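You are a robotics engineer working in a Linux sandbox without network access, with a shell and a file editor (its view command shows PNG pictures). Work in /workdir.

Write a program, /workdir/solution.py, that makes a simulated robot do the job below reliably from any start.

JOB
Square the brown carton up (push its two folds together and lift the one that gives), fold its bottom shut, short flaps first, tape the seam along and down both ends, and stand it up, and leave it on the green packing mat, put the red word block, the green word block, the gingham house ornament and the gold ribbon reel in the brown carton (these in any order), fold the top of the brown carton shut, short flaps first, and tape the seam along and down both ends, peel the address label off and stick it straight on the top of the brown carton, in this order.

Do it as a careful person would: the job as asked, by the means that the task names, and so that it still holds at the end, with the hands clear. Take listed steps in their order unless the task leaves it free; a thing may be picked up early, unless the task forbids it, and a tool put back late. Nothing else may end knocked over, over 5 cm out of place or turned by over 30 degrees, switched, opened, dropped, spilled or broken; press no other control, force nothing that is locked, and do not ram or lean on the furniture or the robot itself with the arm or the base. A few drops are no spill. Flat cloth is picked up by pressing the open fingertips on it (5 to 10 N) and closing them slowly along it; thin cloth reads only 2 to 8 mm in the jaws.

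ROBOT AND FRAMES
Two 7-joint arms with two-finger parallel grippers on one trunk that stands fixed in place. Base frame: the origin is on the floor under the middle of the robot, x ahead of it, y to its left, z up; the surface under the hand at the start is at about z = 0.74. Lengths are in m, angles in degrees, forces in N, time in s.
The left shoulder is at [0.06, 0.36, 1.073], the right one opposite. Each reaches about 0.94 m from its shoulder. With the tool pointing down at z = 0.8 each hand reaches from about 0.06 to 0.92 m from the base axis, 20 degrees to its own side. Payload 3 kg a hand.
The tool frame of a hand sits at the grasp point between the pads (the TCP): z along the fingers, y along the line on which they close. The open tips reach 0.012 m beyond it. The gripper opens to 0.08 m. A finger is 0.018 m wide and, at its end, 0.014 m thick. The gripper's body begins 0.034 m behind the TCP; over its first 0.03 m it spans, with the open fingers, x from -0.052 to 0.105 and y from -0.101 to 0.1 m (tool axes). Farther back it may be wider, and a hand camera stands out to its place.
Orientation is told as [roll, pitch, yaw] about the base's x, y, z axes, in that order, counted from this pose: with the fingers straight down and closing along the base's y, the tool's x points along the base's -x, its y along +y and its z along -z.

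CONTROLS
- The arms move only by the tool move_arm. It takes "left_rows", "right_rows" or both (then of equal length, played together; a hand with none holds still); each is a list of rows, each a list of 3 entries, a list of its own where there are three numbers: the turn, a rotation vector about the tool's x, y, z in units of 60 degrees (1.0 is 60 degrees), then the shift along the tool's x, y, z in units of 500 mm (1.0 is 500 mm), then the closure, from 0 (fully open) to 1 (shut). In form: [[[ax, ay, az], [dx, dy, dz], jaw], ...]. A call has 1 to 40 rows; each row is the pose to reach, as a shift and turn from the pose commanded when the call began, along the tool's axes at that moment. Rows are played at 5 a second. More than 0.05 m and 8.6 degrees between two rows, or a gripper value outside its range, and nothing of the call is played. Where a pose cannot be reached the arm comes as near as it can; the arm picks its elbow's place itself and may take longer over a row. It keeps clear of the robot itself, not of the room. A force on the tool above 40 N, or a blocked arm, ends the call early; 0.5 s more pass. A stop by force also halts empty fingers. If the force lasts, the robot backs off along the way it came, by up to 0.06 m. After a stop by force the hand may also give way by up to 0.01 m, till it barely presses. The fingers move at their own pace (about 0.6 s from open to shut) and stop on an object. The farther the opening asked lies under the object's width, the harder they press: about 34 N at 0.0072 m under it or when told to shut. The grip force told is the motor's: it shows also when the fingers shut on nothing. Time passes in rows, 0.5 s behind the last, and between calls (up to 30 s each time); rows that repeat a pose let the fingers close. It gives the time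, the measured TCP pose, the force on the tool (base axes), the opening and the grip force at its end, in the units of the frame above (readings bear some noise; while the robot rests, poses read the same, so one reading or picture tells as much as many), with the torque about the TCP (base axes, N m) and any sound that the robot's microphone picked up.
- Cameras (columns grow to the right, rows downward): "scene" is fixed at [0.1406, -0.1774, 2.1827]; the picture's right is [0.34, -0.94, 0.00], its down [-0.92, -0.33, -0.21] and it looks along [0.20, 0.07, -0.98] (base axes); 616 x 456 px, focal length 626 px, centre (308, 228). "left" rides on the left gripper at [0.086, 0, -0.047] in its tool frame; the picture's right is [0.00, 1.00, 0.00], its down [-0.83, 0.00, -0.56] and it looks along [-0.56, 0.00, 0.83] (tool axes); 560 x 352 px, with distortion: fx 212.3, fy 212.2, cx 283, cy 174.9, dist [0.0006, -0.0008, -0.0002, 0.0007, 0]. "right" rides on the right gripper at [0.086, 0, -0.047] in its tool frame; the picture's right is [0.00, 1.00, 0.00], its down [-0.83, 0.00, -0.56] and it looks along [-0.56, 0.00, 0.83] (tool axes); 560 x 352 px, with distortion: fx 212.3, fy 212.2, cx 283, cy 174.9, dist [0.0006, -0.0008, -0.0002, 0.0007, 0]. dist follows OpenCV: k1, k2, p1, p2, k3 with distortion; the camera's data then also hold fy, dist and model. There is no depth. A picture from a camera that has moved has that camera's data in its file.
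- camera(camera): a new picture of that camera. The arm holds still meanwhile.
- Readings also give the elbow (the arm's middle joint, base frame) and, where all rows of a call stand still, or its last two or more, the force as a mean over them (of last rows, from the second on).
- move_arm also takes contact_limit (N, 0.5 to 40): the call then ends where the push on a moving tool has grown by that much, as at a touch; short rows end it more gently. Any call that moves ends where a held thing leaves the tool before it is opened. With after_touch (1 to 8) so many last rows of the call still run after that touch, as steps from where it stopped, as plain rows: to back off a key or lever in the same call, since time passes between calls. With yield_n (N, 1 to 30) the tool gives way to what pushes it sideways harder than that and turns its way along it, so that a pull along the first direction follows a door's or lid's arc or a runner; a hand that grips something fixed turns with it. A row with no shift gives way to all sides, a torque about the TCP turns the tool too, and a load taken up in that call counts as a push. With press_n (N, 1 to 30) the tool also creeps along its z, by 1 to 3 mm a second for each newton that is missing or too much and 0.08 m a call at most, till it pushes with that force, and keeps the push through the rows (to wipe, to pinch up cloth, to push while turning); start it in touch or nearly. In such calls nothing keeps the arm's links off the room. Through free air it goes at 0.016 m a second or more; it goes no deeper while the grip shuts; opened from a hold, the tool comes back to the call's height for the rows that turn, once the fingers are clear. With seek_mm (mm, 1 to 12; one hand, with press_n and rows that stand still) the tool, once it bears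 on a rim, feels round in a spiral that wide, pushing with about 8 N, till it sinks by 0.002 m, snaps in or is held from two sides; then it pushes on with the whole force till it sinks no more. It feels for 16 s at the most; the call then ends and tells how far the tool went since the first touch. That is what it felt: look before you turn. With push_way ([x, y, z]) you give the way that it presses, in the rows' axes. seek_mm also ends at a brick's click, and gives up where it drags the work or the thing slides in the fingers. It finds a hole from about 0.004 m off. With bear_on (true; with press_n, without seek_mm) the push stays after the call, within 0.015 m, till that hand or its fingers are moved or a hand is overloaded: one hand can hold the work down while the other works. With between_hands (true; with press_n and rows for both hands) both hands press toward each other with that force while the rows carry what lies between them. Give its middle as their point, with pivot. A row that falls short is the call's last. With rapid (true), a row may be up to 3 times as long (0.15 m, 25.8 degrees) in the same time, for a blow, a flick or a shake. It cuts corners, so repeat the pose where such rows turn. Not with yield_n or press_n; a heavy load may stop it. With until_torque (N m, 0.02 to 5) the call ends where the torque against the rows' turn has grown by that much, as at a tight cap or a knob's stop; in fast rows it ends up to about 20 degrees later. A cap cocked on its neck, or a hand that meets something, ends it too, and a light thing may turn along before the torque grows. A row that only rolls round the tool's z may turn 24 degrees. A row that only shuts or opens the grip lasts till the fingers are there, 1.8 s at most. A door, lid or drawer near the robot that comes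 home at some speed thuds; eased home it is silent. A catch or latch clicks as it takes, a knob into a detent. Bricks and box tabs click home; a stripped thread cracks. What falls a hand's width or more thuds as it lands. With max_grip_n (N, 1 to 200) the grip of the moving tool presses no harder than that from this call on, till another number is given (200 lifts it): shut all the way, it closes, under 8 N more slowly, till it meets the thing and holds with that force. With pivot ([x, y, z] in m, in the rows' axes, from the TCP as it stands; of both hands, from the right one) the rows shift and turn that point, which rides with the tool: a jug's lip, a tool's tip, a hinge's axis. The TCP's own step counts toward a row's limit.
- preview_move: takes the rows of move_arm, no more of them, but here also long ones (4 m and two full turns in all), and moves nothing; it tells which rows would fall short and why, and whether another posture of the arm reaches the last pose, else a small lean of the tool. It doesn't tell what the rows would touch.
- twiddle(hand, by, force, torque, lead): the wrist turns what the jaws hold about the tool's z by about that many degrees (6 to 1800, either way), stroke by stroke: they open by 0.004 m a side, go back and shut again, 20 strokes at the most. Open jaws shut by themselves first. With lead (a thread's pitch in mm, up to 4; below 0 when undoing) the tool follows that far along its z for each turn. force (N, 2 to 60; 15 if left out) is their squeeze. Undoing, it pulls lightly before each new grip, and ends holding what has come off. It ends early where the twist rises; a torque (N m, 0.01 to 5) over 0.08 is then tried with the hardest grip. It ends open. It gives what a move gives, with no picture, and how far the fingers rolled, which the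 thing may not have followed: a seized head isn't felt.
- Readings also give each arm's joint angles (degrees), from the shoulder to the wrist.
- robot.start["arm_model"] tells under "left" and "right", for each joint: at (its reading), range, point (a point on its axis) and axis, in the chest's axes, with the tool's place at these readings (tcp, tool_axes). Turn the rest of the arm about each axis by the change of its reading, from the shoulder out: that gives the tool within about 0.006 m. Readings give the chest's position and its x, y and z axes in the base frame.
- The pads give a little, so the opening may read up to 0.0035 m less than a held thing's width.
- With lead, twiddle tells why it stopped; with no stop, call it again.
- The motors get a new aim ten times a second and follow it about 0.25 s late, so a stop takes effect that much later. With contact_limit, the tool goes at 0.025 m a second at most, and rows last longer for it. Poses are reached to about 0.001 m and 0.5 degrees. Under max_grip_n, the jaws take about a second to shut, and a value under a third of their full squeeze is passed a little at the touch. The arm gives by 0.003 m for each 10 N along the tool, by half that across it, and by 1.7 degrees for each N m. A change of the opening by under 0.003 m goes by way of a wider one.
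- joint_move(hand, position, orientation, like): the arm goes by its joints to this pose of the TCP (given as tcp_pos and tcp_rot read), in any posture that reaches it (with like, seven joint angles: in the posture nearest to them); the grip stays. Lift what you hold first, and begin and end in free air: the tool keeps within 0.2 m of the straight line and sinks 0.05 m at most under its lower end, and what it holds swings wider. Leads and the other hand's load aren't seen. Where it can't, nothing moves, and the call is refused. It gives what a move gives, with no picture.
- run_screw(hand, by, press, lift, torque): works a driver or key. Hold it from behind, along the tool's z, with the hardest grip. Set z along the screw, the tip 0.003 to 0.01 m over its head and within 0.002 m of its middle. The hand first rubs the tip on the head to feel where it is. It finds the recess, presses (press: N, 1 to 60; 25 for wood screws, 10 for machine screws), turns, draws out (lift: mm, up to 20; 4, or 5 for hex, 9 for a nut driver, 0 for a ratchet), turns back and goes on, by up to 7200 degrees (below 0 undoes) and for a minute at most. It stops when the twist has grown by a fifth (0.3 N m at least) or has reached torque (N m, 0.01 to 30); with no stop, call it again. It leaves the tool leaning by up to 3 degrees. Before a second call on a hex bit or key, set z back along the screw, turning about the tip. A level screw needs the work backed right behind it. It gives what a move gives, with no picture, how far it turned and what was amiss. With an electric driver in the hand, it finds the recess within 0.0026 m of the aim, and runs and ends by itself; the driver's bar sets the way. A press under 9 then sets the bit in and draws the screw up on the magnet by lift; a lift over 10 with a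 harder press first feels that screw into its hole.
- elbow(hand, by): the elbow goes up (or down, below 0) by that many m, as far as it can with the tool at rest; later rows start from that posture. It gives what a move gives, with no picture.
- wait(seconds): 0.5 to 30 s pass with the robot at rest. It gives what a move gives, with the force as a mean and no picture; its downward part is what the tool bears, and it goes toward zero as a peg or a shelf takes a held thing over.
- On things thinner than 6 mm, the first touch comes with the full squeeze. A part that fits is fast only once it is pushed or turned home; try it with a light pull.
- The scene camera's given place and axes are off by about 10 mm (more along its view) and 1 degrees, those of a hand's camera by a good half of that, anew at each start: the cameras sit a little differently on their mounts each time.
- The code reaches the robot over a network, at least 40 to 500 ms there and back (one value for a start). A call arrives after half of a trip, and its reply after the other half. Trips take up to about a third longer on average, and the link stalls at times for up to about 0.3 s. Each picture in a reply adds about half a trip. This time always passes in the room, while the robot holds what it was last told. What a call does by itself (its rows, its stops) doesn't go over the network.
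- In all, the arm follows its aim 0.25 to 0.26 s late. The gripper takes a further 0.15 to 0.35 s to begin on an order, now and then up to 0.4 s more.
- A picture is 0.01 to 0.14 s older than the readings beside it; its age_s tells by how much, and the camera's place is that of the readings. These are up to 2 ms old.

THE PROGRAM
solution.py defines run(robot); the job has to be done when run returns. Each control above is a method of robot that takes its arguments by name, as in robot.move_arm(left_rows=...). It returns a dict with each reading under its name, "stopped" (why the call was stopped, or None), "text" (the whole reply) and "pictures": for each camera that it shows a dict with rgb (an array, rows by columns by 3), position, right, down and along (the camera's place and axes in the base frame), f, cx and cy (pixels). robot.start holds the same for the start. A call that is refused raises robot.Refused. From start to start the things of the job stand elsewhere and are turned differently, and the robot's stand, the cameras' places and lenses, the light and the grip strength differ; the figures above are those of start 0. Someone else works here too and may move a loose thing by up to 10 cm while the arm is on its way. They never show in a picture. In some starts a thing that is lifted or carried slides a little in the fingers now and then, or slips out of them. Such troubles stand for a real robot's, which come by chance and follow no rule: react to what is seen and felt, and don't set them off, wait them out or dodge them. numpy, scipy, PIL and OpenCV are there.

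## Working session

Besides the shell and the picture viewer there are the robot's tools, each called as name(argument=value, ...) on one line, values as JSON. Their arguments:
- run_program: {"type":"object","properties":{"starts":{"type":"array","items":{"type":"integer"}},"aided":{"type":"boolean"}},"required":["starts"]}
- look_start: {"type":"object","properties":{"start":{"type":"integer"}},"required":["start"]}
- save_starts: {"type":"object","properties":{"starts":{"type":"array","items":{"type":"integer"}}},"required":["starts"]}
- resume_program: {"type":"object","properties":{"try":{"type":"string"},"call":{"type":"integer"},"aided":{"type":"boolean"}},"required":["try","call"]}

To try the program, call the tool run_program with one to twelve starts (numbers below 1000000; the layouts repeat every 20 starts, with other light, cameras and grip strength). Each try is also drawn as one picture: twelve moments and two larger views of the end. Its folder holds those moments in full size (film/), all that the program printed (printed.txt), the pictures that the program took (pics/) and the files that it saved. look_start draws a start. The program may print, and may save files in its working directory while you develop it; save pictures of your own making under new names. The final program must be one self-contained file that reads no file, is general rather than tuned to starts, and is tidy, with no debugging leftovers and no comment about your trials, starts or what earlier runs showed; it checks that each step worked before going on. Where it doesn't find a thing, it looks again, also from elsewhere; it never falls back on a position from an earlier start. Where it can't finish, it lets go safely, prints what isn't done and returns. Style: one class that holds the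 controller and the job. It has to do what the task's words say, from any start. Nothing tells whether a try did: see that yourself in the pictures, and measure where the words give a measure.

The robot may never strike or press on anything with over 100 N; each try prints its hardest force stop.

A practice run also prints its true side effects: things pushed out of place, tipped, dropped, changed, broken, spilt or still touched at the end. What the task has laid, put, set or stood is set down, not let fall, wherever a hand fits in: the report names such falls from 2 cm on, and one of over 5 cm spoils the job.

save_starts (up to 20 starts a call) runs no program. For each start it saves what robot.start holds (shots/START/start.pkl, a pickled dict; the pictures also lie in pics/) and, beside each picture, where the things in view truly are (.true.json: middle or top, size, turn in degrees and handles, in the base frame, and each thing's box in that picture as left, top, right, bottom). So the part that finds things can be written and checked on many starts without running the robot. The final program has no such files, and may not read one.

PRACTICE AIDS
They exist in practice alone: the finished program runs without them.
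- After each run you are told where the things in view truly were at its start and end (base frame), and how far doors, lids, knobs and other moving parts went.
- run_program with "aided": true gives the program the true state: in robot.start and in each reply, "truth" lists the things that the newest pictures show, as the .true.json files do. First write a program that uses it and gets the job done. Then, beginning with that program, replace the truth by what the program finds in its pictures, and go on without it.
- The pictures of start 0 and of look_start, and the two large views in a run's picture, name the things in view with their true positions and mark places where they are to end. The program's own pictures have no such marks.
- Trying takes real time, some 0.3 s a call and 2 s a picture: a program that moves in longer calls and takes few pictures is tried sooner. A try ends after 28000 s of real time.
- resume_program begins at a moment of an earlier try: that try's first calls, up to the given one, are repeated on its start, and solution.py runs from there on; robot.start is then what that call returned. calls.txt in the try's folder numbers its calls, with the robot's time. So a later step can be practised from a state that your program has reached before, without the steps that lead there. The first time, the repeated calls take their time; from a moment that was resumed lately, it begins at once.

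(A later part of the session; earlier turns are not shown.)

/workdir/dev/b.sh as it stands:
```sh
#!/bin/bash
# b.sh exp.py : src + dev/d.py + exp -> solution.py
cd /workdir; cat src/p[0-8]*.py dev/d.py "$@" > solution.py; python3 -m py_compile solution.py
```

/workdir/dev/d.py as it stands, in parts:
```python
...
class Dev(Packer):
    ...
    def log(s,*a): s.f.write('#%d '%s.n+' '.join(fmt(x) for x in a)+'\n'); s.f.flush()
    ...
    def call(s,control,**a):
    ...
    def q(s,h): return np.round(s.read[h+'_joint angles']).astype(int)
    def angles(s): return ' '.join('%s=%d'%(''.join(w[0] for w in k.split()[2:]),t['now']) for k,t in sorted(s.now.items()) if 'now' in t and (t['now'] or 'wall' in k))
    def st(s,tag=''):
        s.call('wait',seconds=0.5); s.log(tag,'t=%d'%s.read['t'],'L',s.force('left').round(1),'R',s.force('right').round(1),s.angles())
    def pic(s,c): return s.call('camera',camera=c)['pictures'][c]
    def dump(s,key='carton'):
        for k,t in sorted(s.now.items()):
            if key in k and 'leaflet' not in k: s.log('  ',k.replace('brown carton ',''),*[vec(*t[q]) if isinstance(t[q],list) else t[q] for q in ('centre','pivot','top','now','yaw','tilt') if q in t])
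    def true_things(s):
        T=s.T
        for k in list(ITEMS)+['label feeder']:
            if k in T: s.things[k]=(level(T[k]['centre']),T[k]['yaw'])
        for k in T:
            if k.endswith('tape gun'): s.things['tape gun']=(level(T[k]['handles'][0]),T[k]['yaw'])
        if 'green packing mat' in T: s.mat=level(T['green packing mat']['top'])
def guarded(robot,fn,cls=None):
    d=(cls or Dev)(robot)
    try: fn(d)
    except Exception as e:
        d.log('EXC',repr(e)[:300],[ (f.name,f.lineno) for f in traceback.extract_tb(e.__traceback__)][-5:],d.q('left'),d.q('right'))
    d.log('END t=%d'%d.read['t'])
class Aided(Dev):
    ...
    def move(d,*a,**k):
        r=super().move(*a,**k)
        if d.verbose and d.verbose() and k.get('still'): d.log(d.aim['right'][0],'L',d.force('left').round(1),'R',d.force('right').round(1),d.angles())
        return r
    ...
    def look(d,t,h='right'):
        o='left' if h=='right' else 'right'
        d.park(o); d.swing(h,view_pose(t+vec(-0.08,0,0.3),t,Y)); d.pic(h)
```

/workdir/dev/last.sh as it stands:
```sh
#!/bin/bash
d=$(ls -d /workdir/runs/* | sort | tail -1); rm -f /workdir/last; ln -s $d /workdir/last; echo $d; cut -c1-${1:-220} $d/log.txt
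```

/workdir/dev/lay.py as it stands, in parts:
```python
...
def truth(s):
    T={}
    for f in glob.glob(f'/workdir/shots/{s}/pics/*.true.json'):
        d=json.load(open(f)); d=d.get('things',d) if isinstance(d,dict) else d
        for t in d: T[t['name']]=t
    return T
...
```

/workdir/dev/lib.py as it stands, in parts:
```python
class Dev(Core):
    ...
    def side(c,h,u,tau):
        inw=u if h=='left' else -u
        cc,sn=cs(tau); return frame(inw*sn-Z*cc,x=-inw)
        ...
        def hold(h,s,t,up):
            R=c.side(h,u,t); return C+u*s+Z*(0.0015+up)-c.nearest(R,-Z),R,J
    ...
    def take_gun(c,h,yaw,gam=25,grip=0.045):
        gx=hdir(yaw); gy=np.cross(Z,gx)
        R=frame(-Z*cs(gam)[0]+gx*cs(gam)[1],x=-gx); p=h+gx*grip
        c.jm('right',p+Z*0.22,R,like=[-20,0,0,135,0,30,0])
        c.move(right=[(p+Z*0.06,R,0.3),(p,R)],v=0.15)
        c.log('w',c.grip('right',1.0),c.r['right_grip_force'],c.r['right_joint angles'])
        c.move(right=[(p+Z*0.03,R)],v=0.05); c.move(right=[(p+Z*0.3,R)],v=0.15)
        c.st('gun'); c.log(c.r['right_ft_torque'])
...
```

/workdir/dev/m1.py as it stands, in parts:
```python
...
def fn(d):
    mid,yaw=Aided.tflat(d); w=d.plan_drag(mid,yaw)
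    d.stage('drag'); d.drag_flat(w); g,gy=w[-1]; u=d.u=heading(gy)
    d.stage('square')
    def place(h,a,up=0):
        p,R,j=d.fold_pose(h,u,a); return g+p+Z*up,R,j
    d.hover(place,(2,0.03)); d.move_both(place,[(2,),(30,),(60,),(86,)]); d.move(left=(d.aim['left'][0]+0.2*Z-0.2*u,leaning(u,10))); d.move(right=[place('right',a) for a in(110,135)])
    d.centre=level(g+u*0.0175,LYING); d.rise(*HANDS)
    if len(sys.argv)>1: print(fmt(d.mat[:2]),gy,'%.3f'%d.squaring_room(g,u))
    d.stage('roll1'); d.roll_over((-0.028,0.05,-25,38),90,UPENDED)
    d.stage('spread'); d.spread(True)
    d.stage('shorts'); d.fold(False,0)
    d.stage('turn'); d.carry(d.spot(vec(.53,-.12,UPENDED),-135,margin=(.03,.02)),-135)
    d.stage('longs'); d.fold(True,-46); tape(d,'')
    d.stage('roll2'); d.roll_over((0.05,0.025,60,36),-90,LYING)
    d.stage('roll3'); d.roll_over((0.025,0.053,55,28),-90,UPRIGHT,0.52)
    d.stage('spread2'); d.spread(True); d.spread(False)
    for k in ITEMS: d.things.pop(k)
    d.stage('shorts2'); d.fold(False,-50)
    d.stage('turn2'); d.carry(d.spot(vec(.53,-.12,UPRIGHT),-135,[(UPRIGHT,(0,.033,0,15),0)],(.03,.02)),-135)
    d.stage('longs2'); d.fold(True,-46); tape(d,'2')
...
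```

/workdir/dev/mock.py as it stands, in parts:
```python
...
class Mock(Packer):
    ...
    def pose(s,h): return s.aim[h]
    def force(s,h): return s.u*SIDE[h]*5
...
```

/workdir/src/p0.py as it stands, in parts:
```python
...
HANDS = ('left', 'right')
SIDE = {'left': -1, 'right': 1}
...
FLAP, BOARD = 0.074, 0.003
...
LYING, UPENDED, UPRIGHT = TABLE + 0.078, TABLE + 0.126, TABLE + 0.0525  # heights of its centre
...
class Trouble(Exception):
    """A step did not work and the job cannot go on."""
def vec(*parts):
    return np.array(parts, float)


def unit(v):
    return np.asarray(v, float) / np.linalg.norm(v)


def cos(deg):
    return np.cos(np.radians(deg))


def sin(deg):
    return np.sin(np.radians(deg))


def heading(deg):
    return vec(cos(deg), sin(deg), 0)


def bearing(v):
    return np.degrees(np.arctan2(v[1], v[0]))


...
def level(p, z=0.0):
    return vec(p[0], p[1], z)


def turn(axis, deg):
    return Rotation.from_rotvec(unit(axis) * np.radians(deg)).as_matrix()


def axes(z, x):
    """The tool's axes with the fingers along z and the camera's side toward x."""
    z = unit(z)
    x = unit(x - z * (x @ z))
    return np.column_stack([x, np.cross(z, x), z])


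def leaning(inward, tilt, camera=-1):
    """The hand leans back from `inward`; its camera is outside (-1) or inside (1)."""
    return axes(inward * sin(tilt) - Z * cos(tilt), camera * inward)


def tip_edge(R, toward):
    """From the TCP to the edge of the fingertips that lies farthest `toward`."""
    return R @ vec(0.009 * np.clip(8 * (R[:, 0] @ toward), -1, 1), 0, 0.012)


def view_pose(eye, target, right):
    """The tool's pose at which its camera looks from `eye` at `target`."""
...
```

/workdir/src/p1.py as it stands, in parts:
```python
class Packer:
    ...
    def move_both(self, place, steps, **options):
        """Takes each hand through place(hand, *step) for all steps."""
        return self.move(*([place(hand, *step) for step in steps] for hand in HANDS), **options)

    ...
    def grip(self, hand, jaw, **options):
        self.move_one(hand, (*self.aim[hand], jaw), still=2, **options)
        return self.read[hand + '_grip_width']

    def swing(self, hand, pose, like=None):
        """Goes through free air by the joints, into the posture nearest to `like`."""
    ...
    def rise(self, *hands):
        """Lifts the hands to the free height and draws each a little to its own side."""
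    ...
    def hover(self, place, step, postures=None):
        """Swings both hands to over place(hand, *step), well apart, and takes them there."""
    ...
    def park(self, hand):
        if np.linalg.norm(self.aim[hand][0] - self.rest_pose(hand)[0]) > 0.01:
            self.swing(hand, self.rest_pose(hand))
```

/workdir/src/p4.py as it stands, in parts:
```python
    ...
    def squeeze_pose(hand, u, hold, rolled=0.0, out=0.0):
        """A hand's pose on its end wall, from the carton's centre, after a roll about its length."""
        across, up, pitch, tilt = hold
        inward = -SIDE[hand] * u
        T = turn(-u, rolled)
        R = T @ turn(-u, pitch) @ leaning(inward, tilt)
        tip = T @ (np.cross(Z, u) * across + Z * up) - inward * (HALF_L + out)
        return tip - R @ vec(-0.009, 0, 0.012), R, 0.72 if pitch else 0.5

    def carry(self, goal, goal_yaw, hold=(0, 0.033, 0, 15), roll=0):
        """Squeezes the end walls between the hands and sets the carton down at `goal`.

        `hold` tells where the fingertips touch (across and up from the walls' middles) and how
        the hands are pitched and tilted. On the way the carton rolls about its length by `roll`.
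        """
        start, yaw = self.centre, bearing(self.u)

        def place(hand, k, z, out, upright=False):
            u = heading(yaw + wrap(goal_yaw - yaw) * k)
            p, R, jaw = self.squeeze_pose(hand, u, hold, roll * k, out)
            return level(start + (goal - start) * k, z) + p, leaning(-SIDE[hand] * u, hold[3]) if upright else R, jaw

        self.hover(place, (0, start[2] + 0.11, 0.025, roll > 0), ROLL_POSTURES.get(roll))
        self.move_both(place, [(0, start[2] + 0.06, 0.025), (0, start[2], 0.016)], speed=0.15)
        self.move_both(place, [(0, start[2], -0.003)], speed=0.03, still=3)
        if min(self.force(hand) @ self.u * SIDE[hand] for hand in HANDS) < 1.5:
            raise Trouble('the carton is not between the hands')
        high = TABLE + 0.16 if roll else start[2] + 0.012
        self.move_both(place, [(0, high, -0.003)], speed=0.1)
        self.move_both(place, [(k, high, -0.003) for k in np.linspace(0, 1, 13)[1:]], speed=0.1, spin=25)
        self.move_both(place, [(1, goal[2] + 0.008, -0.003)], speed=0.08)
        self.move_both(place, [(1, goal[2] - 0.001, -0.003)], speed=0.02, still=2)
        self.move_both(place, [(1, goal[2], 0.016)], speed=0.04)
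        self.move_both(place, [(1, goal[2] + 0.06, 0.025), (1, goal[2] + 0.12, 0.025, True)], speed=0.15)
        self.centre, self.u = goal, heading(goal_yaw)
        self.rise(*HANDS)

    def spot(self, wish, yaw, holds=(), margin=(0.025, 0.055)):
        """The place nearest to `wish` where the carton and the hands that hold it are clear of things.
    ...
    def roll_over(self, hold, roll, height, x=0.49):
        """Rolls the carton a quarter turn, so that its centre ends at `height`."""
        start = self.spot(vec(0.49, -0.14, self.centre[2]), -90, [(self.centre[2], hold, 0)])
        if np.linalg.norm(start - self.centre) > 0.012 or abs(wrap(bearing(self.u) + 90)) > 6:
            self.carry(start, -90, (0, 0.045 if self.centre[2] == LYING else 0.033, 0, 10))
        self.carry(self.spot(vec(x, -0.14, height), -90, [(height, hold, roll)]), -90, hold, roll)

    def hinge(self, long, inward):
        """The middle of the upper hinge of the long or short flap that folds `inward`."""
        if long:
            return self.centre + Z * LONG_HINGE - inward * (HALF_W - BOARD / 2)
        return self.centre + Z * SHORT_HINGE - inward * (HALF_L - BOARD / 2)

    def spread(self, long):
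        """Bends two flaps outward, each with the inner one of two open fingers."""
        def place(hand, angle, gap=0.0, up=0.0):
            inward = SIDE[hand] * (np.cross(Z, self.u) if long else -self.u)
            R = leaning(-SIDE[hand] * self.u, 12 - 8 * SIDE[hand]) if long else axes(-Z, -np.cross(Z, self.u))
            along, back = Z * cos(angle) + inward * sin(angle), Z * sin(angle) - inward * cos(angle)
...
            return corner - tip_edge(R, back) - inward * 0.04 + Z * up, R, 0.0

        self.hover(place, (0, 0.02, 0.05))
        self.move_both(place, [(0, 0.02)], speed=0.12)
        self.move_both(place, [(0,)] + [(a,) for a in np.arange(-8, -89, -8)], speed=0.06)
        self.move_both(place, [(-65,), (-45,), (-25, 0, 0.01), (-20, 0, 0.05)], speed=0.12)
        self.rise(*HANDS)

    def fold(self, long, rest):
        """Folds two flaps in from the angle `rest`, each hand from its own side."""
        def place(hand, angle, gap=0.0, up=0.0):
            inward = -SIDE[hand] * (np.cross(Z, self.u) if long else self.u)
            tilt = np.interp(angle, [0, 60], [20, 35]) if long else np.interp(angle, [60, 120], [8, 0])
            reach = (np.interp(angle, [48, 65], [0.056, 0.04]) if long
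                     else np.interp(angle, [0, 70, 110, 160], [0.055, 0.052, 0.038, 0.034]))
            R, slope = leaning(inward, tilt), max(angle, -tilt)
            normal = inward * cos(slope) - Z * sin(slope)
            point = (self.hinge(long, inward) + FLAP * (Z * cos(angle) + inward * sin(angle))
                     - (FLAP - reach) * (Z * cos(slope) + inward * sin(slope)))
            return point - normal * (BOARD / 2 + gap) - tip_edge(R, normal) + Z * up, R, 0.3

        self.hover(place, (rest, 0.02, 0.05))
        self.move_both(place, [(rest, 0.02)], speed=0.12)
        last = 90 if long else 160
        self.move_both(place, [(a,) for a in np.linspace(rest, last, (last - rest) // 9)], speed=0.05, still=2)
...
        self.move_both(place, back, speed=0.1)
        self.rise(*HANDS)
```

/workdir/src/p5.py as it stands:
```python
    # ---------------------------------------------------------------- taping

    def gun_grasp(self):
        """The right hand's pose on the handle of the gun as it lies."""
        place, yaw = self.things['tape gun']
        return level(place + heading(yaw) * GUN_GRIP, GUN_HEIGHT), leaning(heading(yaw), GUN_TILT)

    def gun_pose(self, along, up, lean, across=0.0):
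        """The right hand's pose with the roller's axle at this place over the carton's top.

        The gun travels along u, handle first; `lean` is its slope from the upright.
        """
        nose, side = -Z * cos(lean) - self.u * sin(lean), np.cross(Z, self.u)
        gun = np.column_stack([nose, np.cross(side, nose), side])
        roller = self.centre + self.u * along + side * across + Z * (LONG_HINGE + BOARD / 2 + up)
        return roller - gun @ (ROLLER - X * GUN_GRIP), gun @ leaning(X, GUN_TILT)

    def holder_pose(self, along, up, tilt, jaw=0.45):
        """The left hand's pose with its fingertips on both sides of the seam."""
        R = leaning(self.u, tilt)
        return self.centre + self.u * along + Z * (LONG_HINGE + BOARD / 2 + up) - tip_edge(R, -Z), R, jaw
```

```bash
cd /workdir; dev/last.sh 200
```

```text
/workdir/runs/038_start0
#31 rolled t=225 L [0.3,-0.1,-0.] R [0.,0.2,0.1] bbf=0 bw=89 fbf=0 lw=90 rbf=0 rw=90
#31 [0.49,-0.15,0.866]
#31    back bottom flap [0.569,-0.15,0.955] [0.569,-0.15,0.917] 0.100
#31    front bottom flap [0.416,-0.149,0.955] [0.415,-0.149,0.917] 0.100
#31    left bottom flap [0.494,-0.038,0.951] [0.494,-0.038,0.913] 0.000
#31    right bottom flap [0.491,-0.261,0.951] [0.491,-0.261,0.913] 0.100
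#37  ! stopped in row 3 (right hand): the force on the tool passed its limit at 40 N (the readings are from after the stop) (hand on the other arm); the commanded pose is now the measured one
#37 EXC Trouble('a move was stopped: stopped in row 3 (right hand): the force on the tool passed its limit at 40 N (the readings are from after the stop) (hand on the other arm); the commanded pose is
#37 END t=242
```

```bash
cd /workdir; python3 - <<'E'
s=open('src/p4.py').read()
s=s.replace("""        across, up, pitch, tilt = hold
""","""        across, up, pitch, tilts = hold
""").replace("leaning(inward, tilt)\n        tip = T","leaning(inward, tilts[hand == 'right'])\n        tip = T")
s=s.replace("hold=(0, 0.033, 0, 15)","hold=(0, 0.033, 0, (15, 15))").replace("0.033, 0, 10))","0.033, 0, (10, 6)))")
s=s.replace("""            return level(start + (goal - start) * k, z) + p, leaning(-SIDE[hand] * u, hold[3]) if upright else R, jaw
""","""            if upright:
                R = turn(u, hold[2] + roll * k) @ R
            return level(start + (goal - start) * k, z) + p, R, jaw
""")
a=s.index("            R = leaning(-SIDE[hand] * self.u, 12 - 8"); b=s.index("        self.hover(place, (0, 0.02, 0.05))")
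s=s[:a]+'''            R = leaning(-SIDE[hand] * self.u, 12 - 8 * SIDE[hand]) if long else axes(-Z, -np.cross(Z, self.u))
            R = turn(np.cross(inward, Z), 14) @ R
            along, back = Z * cos(angle) + inward * sin(angle), Z * sin(angle) - inward * cos(angle)
            corner = self.hinge(long, inward) - long * 0.05 * self.u + along * 0.055 - back * (BOARD / 2 + gap)
            finger = R[:, 1] * np.sign(R[:, 1] @ inward) * 0.04
            return corner - tip_edge(R, back) - finger + Z * up, R, 0.0

'''+s[b:]
s=s.replace("self.hover(place, (0, 0.02, 0.05))","self.hover(place, (0, 0.016, 0.05))").replace("self.move_both(place, [(0, 0.02)], speed=0.12)","self.move_both(place, [(0, 0.016)], speed=0.12)").replace("[(0,)] + [(a,) for a in np.arange(-8, -89, -8)]","[(a,) for a in np.arange(-8, -89, -8)]")
open('src/p4.py','w').write(s)
for f in ('dev/m1.py','dev/x2.py'):
    s=open(f).read()
    s=s.replace("-25,38)","-25,(38,38))").replace("60,36)","62,(38,36))").replace("55,28)","60,(38,27))").replace("0,15),0)]","0,(15,15)),0)]")
    open(f,'w').write(s)
E
cat > dev/x2.py <<'E'
def job(d):
    d.mat=vec(0.466,-0.185,0); d.u=heading(-91); d.centre=vec(0.492,-0.15,UPENDED); d.park('left'); d.park('right'); d.pic('scene'); d.true_things()
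    d.spread(True); d.st('spread'); d.look(d.centre)
    d.fold(False,0); d.st('shorts'); d.dump('bottom flap'); d.look(d.centre)
    d.carry(d.spot(vec(.53,-.12,UPENDED),-135,margin=(.03,.02)),-135); d.st('turned'); d.log(d.centre); d.dump('bottom flap'); d.look(d.centre)
    d.fold(True,-46); d.st('longs'); d.dump('bottom flap'); d.look(d.centre)
def run(robot): guarded(robot,job,Aided)
E
dev/b.sh dev/x2.py; cd dev; export OMP_NUM_THREADS=1 OPENBLAS_NUM_THREADS=1; python3 m1.py | grep  '^[rs]'
```

```text
square   joint 4:-29 0:0 14:1 r[23, -3, -9, 141, 12, 36, 119] | clr 7:0l:ornament 0:7l:table 1:7l:table | arm 5:359 | hand 0:177
roll1    joint 0:0 14:1 1:3 r[-7, -17, 8, 174, 21, 21, -79] | clr 8:11r:gun 9:13r:gun 18:15l:feeder | arm 18:266 | hand 4:148
spread   joint 16:-54 18:4 1:4 r[28, -29, 16, 174, 4, 18, -52] | clr 3:83l:feeder 11:101l:feeder 0:102l:feeder | arm 11:238 | hand 9:31
shorts   joint 16:24 18:26 1:26 r[-7, -1, 14, 150, 0, 30, -83] | clr 7:84r:gun 9:84r:gun 18:90l:feeder | arm 2:132 | hand 16:23
roll2    joint 9:11 4:11 2:11 l[27, 15, 14, 133, 140, 16, -198] | clr 8:12r:gun 18:12l:feeder 6:14l:feeder | arm 9:267 | hand 0:148
roll3    joint 10:0 19:0 17:1 r[18, 9, -2, 152, 131, 25, -209] | clr 10:3l:block 19:3l:block 9:3l:block | arm 9:268 | hand 9:148
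spread2  joint 16:-23 4:-15 18:4 r[20, -14, 15, 174, -15, 4, -40] | clr 13:4l:feeder 18:4l:feeder 14:20l:feeder | arm 9:236 | hand 10:31
shorts2  joint 16:25 10:27 18:27 r[-8, -1, 13, 149, 16, 32, -98] | clr 13:39l:feeder 18:40l:feeder 1:47l:feeder | arm 11:132 | hand 16:23
```

resume_program(try="038_start0", call=121, aided=true)

```text
start 0: the program ran to its end; ended at 337 s after 45 calls; force stops 1, the hardest at 58 N; side effects: order back bottom is still touched; order front bottom is still touched; picture: runs/039_start0/film.png
truly, at the start (base frame, m): green packing mat top [0.466, -0.185, 0.74], turned -90.0 degrees; red word block middle [0.48, 0.197, 0.758], turned 6.0 degrees; brown carton inside top [0.416, -0.161, 0.818], turned -80.0 degrees; green word block middle [0.363, 0.28, 0.758], turned -130.0 degrees; gingham house ornament middle [0.381, 0.039, 0.751], turned -166.0 degrees; gold ribbon reel middle [0.38, 0.152, 0.754], turned 53.0 degrees; address label middle [0.611, 0.14, 0.815], turned -110.0 degrees; label feeder middle [0.647, 0.127, 0.777], turned -110.0 degrees; brown carton back top flap middle [0.574, -0.286, 0.751], turned to 0.0 degrees (shut 90.0, open 0.0); brown carton back wall middle [0.486, -0.301, 0.751], turned to 178.0 degrees (shut 90.0, open 0.0); red tape gun middle [0.491, -0.519, 0.769], turned 24.0 degrees; brown carton back bottom flap middle [0.399, -0.316, 0.751], turned to 0.0 degrees (shut 90.0, open 0.0); brown carton front top flap middle [0.548, -0.138, 0.742], turned to 0.0 degrees (shut 90.0, open 0.0); carton leaflet middle [0.868, -0.276, 0.873], turned -83.0 degrees; brown carton left top flap middle [0.538, -0.104, 0.748], turned to 0.0 degrees (shut 90.0, open 0.0);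 brown carton left wall middle [0.454, -0.119, 0.748], turned to 2.0 degrees (shut 90.0, open 0.0)
truly, at the end (base frame, m): brown carton middle [0.476, -0.069, 0.866], turned -136.0 degrees; red word block middle [0.48, 0.197, 0.758], turned 6.0 degrees; brown carton inside top [0.53, -0.124, 0.911], turned -136.0 degrees; gingham house ornament middle [0.381, 0.039, 0.751], turned -166.0 degrees; gold ribbon reel middle [0.38, 0.152, 0.754], turned 53.0 degrees; address label middle [0.611, 0.14, 0.815], turned -110.0 degrees; brown carton front bottom flap middle [0.485, -0.078, 0.953], turned to 20.3 degrees (shut 90.0, open 0.0); brown carton back bottom flap middle [0.578, -0.171, 0.954], turned to 13.4 degrees (shut 90.0, open 0.0); brown carton back wall middle [0.585, -0.178, 0.866], turned to 89.5 degrees (shut 90.0, open 0.0); brown carton left bottom flap middle [0.584, -0.072, 0.92], turned to 80.1 degrees (shut 90.0, open 0.0); brown carton right bottom flap middle [0.477, -0.174, 0.918], turned to 83.5 degrees (shut 90.0, open 0.0); brown carton left wall middle [0.61, -0.045, 0.866], turned to 90.5 degrees (shut 90.0, open 0.0); brown carton right wall middle [0.45, -0.201, 0.866], turned to 90.5 degrees (shut 90.0, open 0.0); brown carton front top flap middle [0.476, -0.069, 0.778], turned to -0.2 degrees (shut 90.0, open 0.0); brown carton back top flap middle [0.584, -0.177, 0.778], turned to 1.3 degrees (shut 90.0, open 0.0); brown carton left top flap middle [0.61, -0.045, 0.782], turned to 0.0 degrees (shut 90.0, open 0.0)
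truly, parts that move: brown carton back top flap turns from 90 (shut) to 0 (open) degrees: 0 at the start, -0.3 to 2.4 on the way, 1.3 at the end; brown carton back wall turns from 90 (shut) to 0 (open) degrees: 178 at the start, 88.4 to 178 on the way, 89.5 at the end; brown carton back bottom flap turns from 90 (shut) to 0 (open) degrees: 0 at the start, -82.4 to 13.4 on the way, 13.4 at the end; brown carton front top flap turns from 90 (shut) to 0 (open) degrees: 0 at the start, -0.7 to 1.6 on the way, -0.2 at the end; brown carton left top flap turns from 90 (shut) to 0 (open) degrees: 0 at the start, 0 to 0 on the way, 0 at the end; brown carton left wall turns from 90 (shut) to 0 (open) degrees: 2 at the start, 2 to 91.6 on the way, 90.5 at the end; brown carton right wall turns from 90 (shut) to 0 (open) degrees: 91.1 at the start, 87.9 to 91.6 on the way, 90.5 at the end; brown carton right top flap turns from 90 (shut) to 0 (open) degrees: -0 at the start, -0 to -0 on the way, -0 at the end
```

```bash
cd /workdir; dev/last.sh 200
```

```text
/workdir/runs/039_start0
#10 spread t=255 L [0.,0.,-0.2] R [0.1,0.2,0.] bbf=-40 bw=92 fbf=-43 ftf=0 lw=87 rbf=0 rw=87
#21 shorts t=281 L [0.,-0.,-0.2] R [-0.,0.1,0.1] bbf=-40 bw=89 fbf=-43 lbf=79 lw=90 rbf=83 rw=90
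#21    back bottom flap [0.599,-0.151,0.946] [0.574,-0.151,0.917] -40.800
#21    front bottom flap [0.394,-0.147,0.945] [0.42,-0.148,0.917] -43.300
#21    left bottom flap [0.5,-0.075,0.92] [0.5,-0.038,0.913] 79.600
#21    right bottom flap [0.494,-0.223,0.917] [0.493,-0.261,0.913] 83.800
#37 turned t=315 L [-0.,0.,-0.2] R [0.3,0.2,-0.1] bbf=-40 bw=89 fbf=-43 lbf=79 lw=90 rbf=83 rw=90
#37 [0.53,-0.12,0.866]
#37    back bottom flap [0.604,-0.195,0.946] [0.587,-0.177,0.917] -40.700
#37    front bottom flap [0.46,-0.05,0.945] [0.478,-0.069,0.917] -43.200
#37    left bottom flap [0.586,-0.072,0.92] [0.613,-0.045,0.913] 79.500
#37    right bottom flap [0.479,-0.174,0.917] [0.453,-0.201,0.913] 83.700
#45  ! stopped in row 15 (left hand): the force on the tool passed its limit at 58 N (the readings are from after the stop); the commanded pose is now the measured one
#45 EXC Trouble('a move was stopped: stopped in row 15 (left hand): the force on the tool passed its limit at 58 N (the readings are from after the stop); the commanded pose is now the measured one') 
#45 END t=336
```

```bash
cd /workdir; cat > dev/tr.py <<'E'
import json,sys
f=sys.argv[1]; a,b=int(sys.argv[2]),int(sys.argv[3]); key=sys.argv[4] if len(sys.argv)>4 else 'flap'
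for l in open(f+'/truth.jsonl'):
    d=json.loads(l)
    if a<=d['n']<=b: print(d['n'],d['t'],' '.join('%s=%s%s'%(''.join(w[0] for w in t['name'].split()[2:]) or t['name'],t.get('now',''),t.get('pivot',t.get('centre')) if len(sys.argv)>5 else '') for t in d['truth'] if key in t['name']))
E
python3 dev/tr.py last 14 21 'bottom flap' p; grep -n -A14 'def shorts' runs/022*/solution.py | tail -16; tail -12 runs/022*/solution.py; grep -v pivot runs/022*/log.txt | tail -14 | cut -c1-150
```

```text
14 265.2 rbf=0.1[0.49, -0.265, 0.913] bbf=-40.8[0.575, -0.161, 0.917] fbf=-43.3[0.422, -0.145, 0.917] lbf=0.0[0.506, -0.042, 0.913]
15 268.2 rbf=0.1[0.49, -0.265, 0.913] lbf=0.0[0.506, -0.042, 0.913] bbf=-40.8[0.575, -0.161, 0.917] fbf=-43.3[0.422, -0.145, 0.917]
16 269.7 rbf=0.1[0.49, -0.265, 0.913] lbf=0.0[0.506, -0.042, 0.913] fbf=-43.3[0.422, -0.145, 0.917] bbf=-40.8[0.575, -0.161, 0.917]
17 271.2 rbf=0.1[0.49, -0.265, 0.913] lbf=0.0[0.506, -0.042, 0.913] fbf=-43.3[0.422, -0.145, 0.917] bbf=-40.8[0.575, -0.161, 0.917]
18 276.7 rbf=156.8[0.493, -0.261, 0.913] lbf=148.9[0.503, -0.037, 0.913] fbf=-63.7[0.421, -0.148, 0.917]
19 278.4 lbf=80.3[0.5, -0.038, 0.913] rbf=84.1[0.493, -0.261, 0.913] fbf=-43.3[0.42, -0.148, 0.917] bbf=-40.8[0.574, -0.151, 0.917]
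20 280.3 lbf=79.6[0.5, -0.038, 0.913] rbf=83.8[0.493, -0.261, 0.913] fbf=-43.3[0.42, -0.148, 0.917] bbf=-40.8[0.574, -0.151, 0.917]
21 281.8 lbf=79.6[0.5, -0.038, 0.913] rbf=83.8[0.493, -0.261, 0.913] fbf=-43.3[0.42, -0.148, 0.917] bbf=-40.8[0.574, -0.151, 0.917]
164:    def shorts(c,C,u,zs,ang=132):
165-        C=V(*C[:2],zs)
166-        def hand(h,th,gap=0,up=0):
167-            k=-1 if h=='left' else 1; R=c.side(h,u,12)
168-            p,R,j=c.on_flap(C+k*u*0.1125,-k*u,th,np.interp(th,[0,70,110],[0.055,0.052,0.036]),R,1,gap); return p+Z*up,R,0.0
169-        def both(*st,**opt): return c.move(left=[hand('left',*s) for s in st],right=[hand('right',*s) for s in st],**opt)
170-        both((0,0.015,0.07),v=0.2); both((0,0.015),v=0.1); c.st('out')
171-        for a in (20,40,60,80,100,120,ang): both((a-10,),(a,),v=0.06); c.st(a)
172-        both((110,),(90,),(90,0,0.11),v=0.1); c.st('shorts')
173-    def preview(c,left=None,right=None):
174-        args={}
175-        for h,ps in (('left',left),('right',right)):
176-            if ps is None: continue
177-            p0,Rr=c.cmd[h]
178-            args[h+'_rows']=[[list(np.degrees(Rot.from_matrix(Rr.T@q[1]).as_rotvec())/60),list(Rr.T@(q[0]-p0)/0.5),c.jaw[h]] for q in ps]
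    u=hdir(-88); C=V(0.4803,-0.1595,0.913); w=np.cross(Z,u)
    def hand(h,th,gap=0,up=0):
        k=-1 if h=='left' else 1; R=c.side(h,u,np.interp(th,[110,140],[8,0]))
        p,R,j=c.on_flap(C+k*u*0.1115,-k*u,th,np.interp(th,[0,70,110,160],[0.055,0.052,0.038,0.034]),R,1,gap); return p+Z*up,R,0.3
    def both(*st,**opt):
        r=c.move(left=[hand('left',*s) for s in st],right=[hand('right',*s) for s in st],**opt)
        if r['stopped']: raise RuntimeError
    both((70,0,0.05)); both((70,),v=0.08)
    for top,t in ((130,15),(140,0.5),(150,0.5),(158,0.5),(166,0.5)):
        both(*[(a,) for a in np.linspace(90,top,6)],v=0.06); c.st(top,t)
        both(*[(a,) for a in np.linspace(top,65,6)],v=0.08); c.st('rest')
    both((70,0,0.1))
#5 130 L [-0.34,-1.57,3.47] R [-0.07,2.83,2.12] bbf=-44 btf=0 bw=89 fbf=-44 lbf=130 ltf=0 lw=90 rbf=126 rtf=0 rw=90
#7 rest L [-0.11,-0.06,-0.15] R [0.16,-0.16,0.03] bbf=-44 btf=0 bw=90 fbf=-44 lbf=78 ltf=0 lw=89 rbf=74 rtf=0 rw=89
#9 140 L [-0.11,-5.03,5.62] R [0.31,3.39,2.16] bbf=-49 btf=0 bw=90 fbf=-46 lbf=137 ltf=0 lw=89 rbf=137 rtf=0 rw=89
#11 rest L [0.02,0.12,0.15] R [0.01,0.04,0.14] bbf=-44 bw=90 fbf=-44 ftf=0 lbf=81 ltf=0 lw=89 rbf=79 rtf=0 rw=89
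#13 150 L [-0.51,-5.08,3.89] R [0.02,5.69,5.05] bbf=-49 btf=0 bw=90 fbf=-50 lbf=144 ltf=0 lw=89 rbf=144 rtf=0 rw=89
#15 rest L [-0.2,-0.08,-0.29] R [0.01,0.2,0.39] bbf=-44 btf=0 bw=90 fbf=-44 lbf=85 ltf=0 lw=89 rbf=84 rtf=0 rw=89
#17 158 L [-0.12,-6.42,5.28] R [0.55,6.12,4.83] bbf=-55 btf=0 bw=90 fbf=-53 lbf=150 ltf=0 lw=89 rbf=154 rtf=0 rw=89
#19 rest L [-0.03,0.03,0.01] R [0.03,-0.26,-0.02] bbf=-44 bw=90 fbf=-44 ftf=0 lbf=89 ltf=0 lw=89 rbf=90 rtf=0 rw=89
#21 166 L [0.6,-7.32,5.15] R [0.06,7.52,5.45] bbf=-57 btf=1 bw=90 fbf=-57 lbf=161 ltf=0 lw=89 rbf=162 rtf=0 rw=89
#23 rest L [-0.24,0.,0.37] R [0.18,0.,0.18] bbf=-44 btf=1 bw=91 fbf=-44 lbf=94 ltf=0 lw=88 rbf=95 rtf=0 rw=88
```

```bash
cd /workdir; cat >> dev/d.py <<'E'
    def tpose(d,z=None,yaw=None):
        """carton centre and u from the truth of walls/flap pivots seen now"""
        N={k.replace('brown carton ',''):t for k,t in d.now.items() if k.startswith('brown carton ')}
        yaw=bearing(d.u) if yaw is None else yaw; z=d.centre[2] if z is None else z
        ax=[vec(*t['axis']) for k,t in N.items() if 'flap' in k and k.split()[0] in('front','back')]
        u=unit(level(sum(a*np.sign(a@heading(yaw)) for a in ax))); w=np.cross(Z,u); cs=[]
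        for k,t in N.items():
            if 'flap' not in k: continue
            p=level(t['pivot']); s=k.split()[0]
            if s in('left','right'): c=p+u*0.1115*(1 if s=='left' else -1)
            elif z==LYING: c=p
            else: c=p-w*0.0765*(1 if (s=='back')==(z==UPENDED) else -1)
            if z==LYING: c=c+w*(0.051 if s in('front','back') else 0.047)*(1 if 'bottom' in k else -1)
            cs.append(c)
        c=level(np.mean(cs,0),z); d.log('true',c,bearing(u),'off',(c-d.centre)*1000,'spread %.1f'%(np.ptp(cs,axis=0).max()*1000),d.angles()); d.centre,d.u=c,u
    def find_carton(d): d.look(d.centre); d.tpose()
E
python3 - <<'E'
s=open('/workdir/src/p4.py').read()
a=s.index("    def fold(")
s=s[:a]+'''    def flap_pose(self, hand, long, angle, gap=0.0, up=0.0):
        """A hand's pose with its open fingertips on the outside of its flap, folded in by `angle`."""
        inward = -SIDE[hand] * (np.cross(Z, self.u) if long else self.u)
        tilt = np.interp(angle, [0, 60], [20, 35]) if long else np.interp(angle, [60, 120], [8, 0])
        reach = (np.interp(angle, [48, 65], [0.056, 0.04]) if long
                 else np.interp(angle, [0, 70, 110, 160], [0.055, 0.052, 0.038, 0.034]))
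        R, slope = leaning(inward, tilt), max(angle, -tilt)
        normal = inward * cos(slope) - Z * sin(slope)
        point = (self.hinge(long, inward) + FLAP * (Z * cos(angle) + inward * sin(angle))
                 - (FLAP - reach) * (Z * cos(slope) + inward * sin(slope)))
        return point - normal * (BOARD / 2 + gap) - tip_edge(R, normal) + Z * up, R, 0.3

    def fold(self, long, rest):
        """Folds two flaps in from the angle `rest`, each hand from its own side."""
        def place(hand, *step):
            return self.flap_pose(hand, long, *step)

        self.hover(place, (rest, 0.02, 0.05))
        self.move_both(place, [(rest, 0.02)], speed=0.12)
        last = 90 if long else 162
        self.move_both(place, [(a,) for a in np.linspace(rest, last, (last - rest) // 9)], speed=0.05, still=2)
        back = [(70,), (50,), (35, 0.005), (30, 0.02, 0.03)] if long else [(140,), (120,), (100,), (90, 0, 0.01)]
        self.move_both(place, back, speed=0.1)
        self.rise(*HANDS)

'''
open('/workdir/src/p4.py','w').write(s)
E
cat > dev/x2.py <<'E'
def job(d):
    d.mat=vec(0.466,-0.185,0); d.u=heading(-91); d.centre=vec(0.492,-0.15,UPENDED); d.tpose()
    place=lambda h,*st: d.flap_pose(h,False,*st)
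    d.hover(place,(0,0.02,0.05)); d.move_both(place,[(0,0.02)]); a0=0
    for top,t in ((120,0.5),(120,0.5),(120,0.5),(120,6),(120,20),(150,0.5),(150,6),(162,0.5)):
        d.move_both(place,[(a,) for a in np.linspace(a0,top,10)],speed=0.06); d.call('wait',seconds=t); d.log(top,t,d.angles())
        d.move_both(place,[(a,) for a in np.linspace(top,50,8)],speed=0.1); a0=50; d.log('   rest',d.angles())
    d.call('wait',seconds=30); d.log('   rest',d.angles()); d.rise(*HANDS)
    d.find_carton()
    d.carry(vec(.53,-.12,UPENDED),-135); d.find_carton()
    d.fold(True,-43); d.find_carton()
def run(robot): guarded(robot,job,Aided)
E
dev/b.sh dev/x2.py
```

```text
(no output)
```

resume_program(try="039_start0", call=134, aided=true)

```text
start 0: the program ran to its end; ended at 458 s after 58 calls; force stops 0; side effects: none; picture: runs/040_start0/film.png
truly, at the start (base frame, m): green packing mat top [0.466, -0.185, 0.74], turned -90.0 degrees; red word block middle [0.48, 0.197, 0.758], turned 6.0 degrees; brown carton inside top [0.416, -0.161, 0.818], turned -80.0 degrees; green word block middle [0.363, 0.28, 0.758], turned -130.0 degrees; gingham house ornament middle [0.381, 0.039, 0.751], turned -166.0 degrees; gold ribbon reel middle [0.38, 0.152, 0.754], turned 53.0 degrees; address label middle [0.611, 0.14, 0.815], turned -110.0 degrees; label feeder middle [0.647, 0.127, 0.777], turned -110.0 degrees; brown carton back top flap middle [0.574, -0.286, 0.751], turned to 0.0 degrees (shut 90.0, open 0.0); brown carton back wall middle [0.486, -0.301, 0.751], turned to 178.0 degrees (shut 90.0, open 0.0); red tape gun middle [0.491, -0.519, 0.769], turned 24.0 degrees; brown carton back bottom flap middle [0.399, -0.316, 0.751], turned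 to 0.0 degrees (shut 90.0, open 0.0); brown carton front top flap middle [0.548, -0.138, 0.742], turned to 0.0 degrees (shut 90.0, open 0.0); carton leaflet middle [0.868, -0.276, 0.873], turned -83.0 degrees; brown carton left top flap middle [0.538, -0.104, 0.748], turned to 0.0 degrees (shut 90.0, open 0.0); brown carton left wall middle [0.454, -0.119, 0.748], turned to 2.0 degrees (shut 90.0, open 0.0)
truly, at the end (base frame, m): brown carton middle [0.475, -0.063, 0.866], turned -135.0 degrees; red word block middle [0.48, 0.197, 0.758], turned 6.0 degrees; brown carton inside top [0.529, -0.118, 0.911], turned -135.0 degrees; green word block middle [0.363, 0.28, 0.758], turned -130.0 degrees; gingham house ornament middle [0.381, 0.039, 0.751], turned -166.0 degrees; gold ribbon reel middle [0.38, 0.152, 0.754], turned 53.0 degrees; address label middle [0.611, 0.14, 0.815], turned -110.0 degrees; brown carton front bottom flap middle [0.493, -0.081, 0.946], turned to 41.6 degrees (shut 90.0, open 0.0); brown carton back bottom flap middle [0.565, -0.153, 0.944], turned to 44.4 degrees (shut 90.0, open 0.0); brown carton right bottom flap middle [0.477, -0.169, 0.913], turned to 90.9 degrees (shut 90.0, open 0.0); brown carton left bottom flap middle [0.582, -0.066, 0.912], turned to 91.4 degrees (shut 90.0, open 0.0); brown carton back wall middle [0.584, -0.172, 0.866], turned to 89.9 degrees (shut 90.0, open 0.0); brown carton right wall middle [0.45, -0.196, 0.866], turned to 90.1 degrees (shut 90.0, open 0.0); brown carton left wall middle [0.609, -0.039, 0.866], turned to 90.1 degrees (shut 90.0, open 0.0); brown carton front top flap middle [0.476, -0.063, 0.778], turned to 1.1 degrees (shut 90.0, open 0.0); brown carton back top flap middle [0.583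, -0.172, 0.778], turned to 1.2 degrees (shut 90.0, open 0.0)
truly, parts that move: brown carton back top flap turns from 90 (shut) to 0 (open) degrees: 0 at the start, -0.3 to 1.3 on the way, 1.2 at the end; brown carton back wall turns from 90 (shut) to 0 (open) degrees: 178 at the start, 89.3 to 178 on the way, 89.9 at the end; brown carton back bottom flap turns from 90 (shut) to 0 (open) degrees: 0 at the start, -82.4 to 86.9 on the way, 44.4 at the end; brown carton front top flap turns from 90 (shut) to 0 (open) degrees: 0 at the start, 0 to 1.6 on the way, 1.1 at the end; brown carton left top flap turns from 90 (shut) to 0 (open) degrees: 0 at the start, 0 to 0 on the way, 0 at the end; brown carton left wall turns from 90 (shut) to 0 (open) degrees: 2 at the start, 2 to 90.7 on the way, 90.1 at the end; brown carton front bottom flap turns from 90 (shut) to 0 (open) degrees: 0.1 at the start, -86.7 to 84.2 on the way, 41.6 at the end; brown carton right bottom flap turns from 90 (shut) to 0 (open) degrees: 0.1 at the start, 0.1 to 153.2 on the way, 90.9 at the end
```

```bash
cd /workdir; dev/last.sh 200
```

```text
/workdir/runs/040_start0
#0 true [0.498,-0.153,0.866] -94.004 off [6.263,-2.668,0.] spread 5.3 bbf=-40 bw=92 fbf=-43 ftf=0 lw=87 rbf=0 rw=87
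#6 120 0.500 bbf=-40 bw=90 fbf=-43 lbf=116 lw=89 rbf=117 rw=89
#7    rest bbf=-40 bw=91 fbf=-43 lbf=64 lw=89 rbf=64 rw=89
#9 120 0.500 bbf=-40 bw=91 fbf=-43 lbf=116 lw=88 rbf=118 rw=88
#10    rest bbf=-40 bw=92 fbf=-43 lbf=67 lw=87 rbf=68 rw=87
#12 120 0.500 bbf=-40 bw=91 fbf=-43 lbf=117 lw=88 rbf=118 rw=88
#13    rest bbf=-40 bw=91 fbf=-43 lbf=69 lw=88 rbf=70 rw=88
#15 120 6 bbf=-40 bw=91 fbf=-43 lbf=117 lw=88 rbf=117 rw=88
#16    rest bbf=-40 bw=91 fbf=-43 lbf=70 lw=88 rbf=70 rw=88
#18 120 20 bbf=-41 bw=92 fbf=-43 lbf=118 lw=87 rbf=116 rw=87
#19    rest bbf=-40 bw=92 fbf=-43 lbf=71 lw=87 rbf=70 rw=87
#21 150 0.500 bbf=-51 bw=91 lbf=141 lw=88 rbf=144 rw=88
#22    rest bbf=-40 bw=91 fbf=-43 lbf=81 lw=88 rbf=81 rw=88
#24 150 6 bbf=-51 bw=91 lbf=144 lw=88 rbf=145 rw=88
#25    rest bbf=-40 bw=91 fbf=-43 lbf=87 lw=88 rbf=88 rw=88
#27 162 0.500 bw=91 fbf=-57 lbf=155 lw=88 rbf=153 rw=88
#28    rest bbf=-40 bw=90 fbf=-43 lbf=91 lw=89 rbf=91 rw=89
#29    rest bbf=-40 bw=90 fbf=-43 lbf=91 lw=89 rbf=91 rw=89
#33 true [0.499,-0.151,0.866] -93.434 off [1.01,1.352,0.] spread 1.8 bbf=-40 bw=90 fbf=-43 ftf=0 lbf=91 lw=89 rbf=91 rw=89
#48 true [0.529,-0.119,0.866] -135.406 off [-0.667,1.,0.] spread 1.9 bbf=-40 btf=1 bw=89 fbf=-43 ftf=0 lbf=91 lw=90 rbf=91 rw=90
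#58 true [0.529,-0.117,0.866] -135.406 off [0.167,1.5,0.] spread 1.6 bbf=44 btf=1 bw=89 fbf=41 ftf=1 lbf=91 lw=90 rbf=90 rw=90
#58 END t=456
```

```bash
cd /workdir
python3 - <<'E'
s=open('src/p4.py').read()
s=s.replace("""speed=0.05, still=2)
        back =""","""speed=0.05)
        self.call('wait', seconds=5)
        back =""").replace("""np.arange(-8, -89, -8)], speed=0.06)
""","""np.arange(-8, -89, -8)], speed=0.06)
        self.call('wait', seconds=3)
""")
open('src/p4.py','w').write(s)
s=open('src/p5.py').read()
s+='''    def take_gun(self):
        p, R = self.gun_grasp()
        self.swing('right', (p + 0.25 * Z, R))
        self.move(right=[(p + 0.06 * Z, R, 0.3), (p, R)], speed=0.15)
        if not 0.012 < self.grip('right', 1.0, max_grip_n=200) < 0.03:
            raise Trouble('the tape gun is not in the hand')
        self.move(right=(p + 0.02 * Z, R), speed=0.05)
        self.move(right=(p + 0.33 * Z, R), speed=0.15)

    def return_gun(self):
        p, R = self.gun_grasp()
        self.move(right=(p + 0.33 * Z, R))
        self.move(right=(p + 0.025 * Z, R), speed=0.15)
        self.move(right=(p, R), speed=0.03)
        self.grip('right', 0.3)
        self.move(right=(p + 0.07 * Z, R), speed=0.1)
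        self.rise('right')

    def hold_down(self, along, tilt):
        self.move(left=self.holder_pose(along, -0.001, tilt), speed=0.03)
        self.move(left=self.aim['left'], still=7, press_n=15, bear_on=True,
                  push_way=(self.aim['left'][1].T @ -Z).tolist())

    def run_roller(self, pose, normal, gain, offset, stations, push=6.0):
        """Presses the roller on a face and rolls it through the stations; returns the last offset.

        pose(station, offset) is the hand's pose, with the offset counted along the face's normal.
        """
        self.move(right=pose(stations[0], offset), speed=0.05, still=3)
        weight, first = self.force('right') @ normal, offset
        pressed = 0.0
        for station in stations:
            for _ in range(16):
                offset -= np.clip((push - pressed) * gain, -0.002, 0.002)
                if not -0.004 < first - offset < 0.035:
                    raise Trouble('the tape roller does not find the carton')
                self.move(right=pose(station, offset), speed=0.03, spin=15, still=4)
                pressed = self.force('right') @ normal - weight
                if pressed > push - 1:
                    break
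        return offset

    def tape_seam(self):
        """Tapes up one end, along the seam and down the other, with the left hand holding the flaps."""
        u, w = self.u, np.cross(Z, self.u)
        waiting = self.holder_pose(0.075, 0.12, -30, 0.0)
        self.swing('left', (waiting[0] - 0.1 * w, waiting[1]), [55, 20, 0, 110, 0, 80, -80])
        self.move(right=[self.gun_pose(0.05, 0.08, 3, 0.15), self.gun_pose(-0.15, 0.07, 3, 0.08),
                         self.gun_pose(-0.16, 0.02, 3)])

        self.move(left=[waiting, self.holder_pose(0.075, 0.05, -30, 0.0)])
        self.move(left=[self.holder_pose(0.075, 0.053 * cos(a), -30, 1 - (0.0765 - 0.053 * sin(a)) / 0.04)
                        for a in (46, 55, 65, 75, 85)], speed=0.02)
        self.hold_down(0.075, -30)

        self.move(right=self.gun_pose(-0.145, -0.056, 3), speed=0.1)
        out = self.run_roller(lambda up, out: self.gun_pose(-out, up, 3), -u, 0.001, 0.134,
                              np.linspace(-0.056, -0.008, 5), 5.5)
        self.move(right=[self.gun_pose(-out - 0.011, -0.008, 3), self.gun_pose(-out - 0.011, 0.02, 3),
                         self.gun_pose(-0.106, 0.022, 3)], speed=0.05)

        def on_top(along, up):
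            return self.gun_pose(along, up, np.interp(along, [-0.106, -0.05, -0.01, 0.1], [3, -22, -22, 55]))
        up = self.run_roller(on_top, Z, 0.0003, 0.02, np.linspace(-0.106, -0.01, 9), 7)
        self.move(left=self.holder_pose(0.08, 0.03, -30), speed=0.04)
        p, R, _ = self.holder_pose(0.08, 0.08, -30)
        self.move(left=[(p, R), (p - 0.2 * w + 0.05 * Z, R)], speed=0.15)
        self.mid(on_top, up)

'''
open('src/p5.py','w').write(s)
E
python3 - <<'E'
s=open('/workdir/src/p5.py').read()
a=s.index("    def run_roller"); b=s.index("    def tape_seam")
s=s[:a]+'''    def run_roller(self, pose, normal, gain, offset, stations, push):
        """Presses the roller on a face and rolls it through the stations; returns the last offset.

        pose(station, offset) is the hand's pose, with the offset counted along the face's normal.
        """
        self.move(right=pose(stations[0], offset), speed=0.05, still=3)
        first = offset
        for station in stations:
            for _ in range(16):
                offset -= np.clip((push - (self.force('right') - self.weight) @ normal) * gain, -0.002, 0.002)
                if abs(first - offset) > 0.03:
                    raise Trouble('the tape roller does not find the carton')
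                self.move(right=pose(station, offset), speed=0.03, spin=15, still=4)
                if (self.force('right') - self.weight) @ normal > push - 1:
                    break
        return offset

'''+s[b:]
s=s.replace("""self.gun_pose(-0.16, 0.02, 3)])
""","""self.gun_pose(-0.16, 0.02, 3)], still=8)
        self.weight = self.force('right')
""").replace("""        self.mid(on_top, up)
""","""        self.run_roller(on_top, Z, 0.0003, up, np.linspace(-0.01, 0.106, 13), 7)

        p, R, _ = self.holder_pose(-0.05, 0.08, 20)
        self.move(left=[(p - 0.15 * w + 0.05 * Z, R), (p, R), self.holder_pose(-0.05, 0.012, 20)], speed=0.15)
        self.hold_down(-0.05, 20)
        self.move(right=[self.gun_pose(0.106, 0.022, 55), self.gun_pose(0.134, 0.02, 65),
                         self.gun_pose(0.134, -0.008, 68)], speed=0.05, spin=15)
        out = self.run_roller(lambda up, out: self.gun_pose(out, up, 68), u, 0.0004, 0.132,
                              np.linspace(-0.008, -0.056, 5), 6)
        self.cut(out)

    def cut(self, out):
        self.move(right=self.gun_pose(out + 0.11, -0.04, 68), speed=0.05)
        self.move(right=self.gun_pose(out + 0.1, 0.1, 50, 0.05), speed=0.1)
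        self.move(left=self.holder_pose(-0.05, 0.03, 20), speed=0.05)
        self.rise('left')
""")
open('/workdir/src/p5.py','w').write(s)
s=open('/workdir/dev/d.py').read()
s+='''    def run_roller(d,pose,normal,*a):
        mv=d.move; tr=[]
        def m(*x,**k):
            r=mv(*x,**k); tr.append('%.1f'%((d.force('right')-d.weight)@normal)); return r
        d.move=m
        try: o=super().run_roller(pose,normal,*a)
        finally: del d.move; d.log('roller',' '.join(tr),d.angles(),d.q('right'))
        d.log('  offset',o,d.read['right_grip_width']); return o
    def peek(d,h,eye,t):
        al=unit(t-eye); r0=unit(np.cross(Z,al))
        for k in (0,1):
            try: d.swing(h,view_pose(eye,t,r0 if k==0 else -r0)); return d.pic(h)
            except Trouble as e: d.log('peek',str(e)[:80])
'''
open('/workdir/dev/d.py','w').write(s)
E
cat > dev/x2.py <<'E'
def job(d):
    d.mat=vec(0.466,-0.185,0); d.u=heading(-135.4); d.centre=vec(0.529,-0.117,UPENDED); d.park('left'); d.park('right'); d.pic('scene'); d.true_things()
    d.take_gun(); d.log(d.q('right')); d.pic('right'); d.tape_seam(); d.st('taped'); d.park('left'); d.pic('right'); d.return_gun(); d.st('back'); d.find_carton()
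    t=d.centre+Z*0.03
    d.peek('right',t+d.u*0.2+Z*0.15,t+d.u*0.1); d.rise('right'); d.park('right')
    d.peek('left',t-d.u*0.2+Z*0.15,t-d.u*0.1); d.log(list(d.now))
def run(robot): guarded(robot,job,Aided)
E
dev/b.sh dev/x2.py
```

```text
(no output)
```

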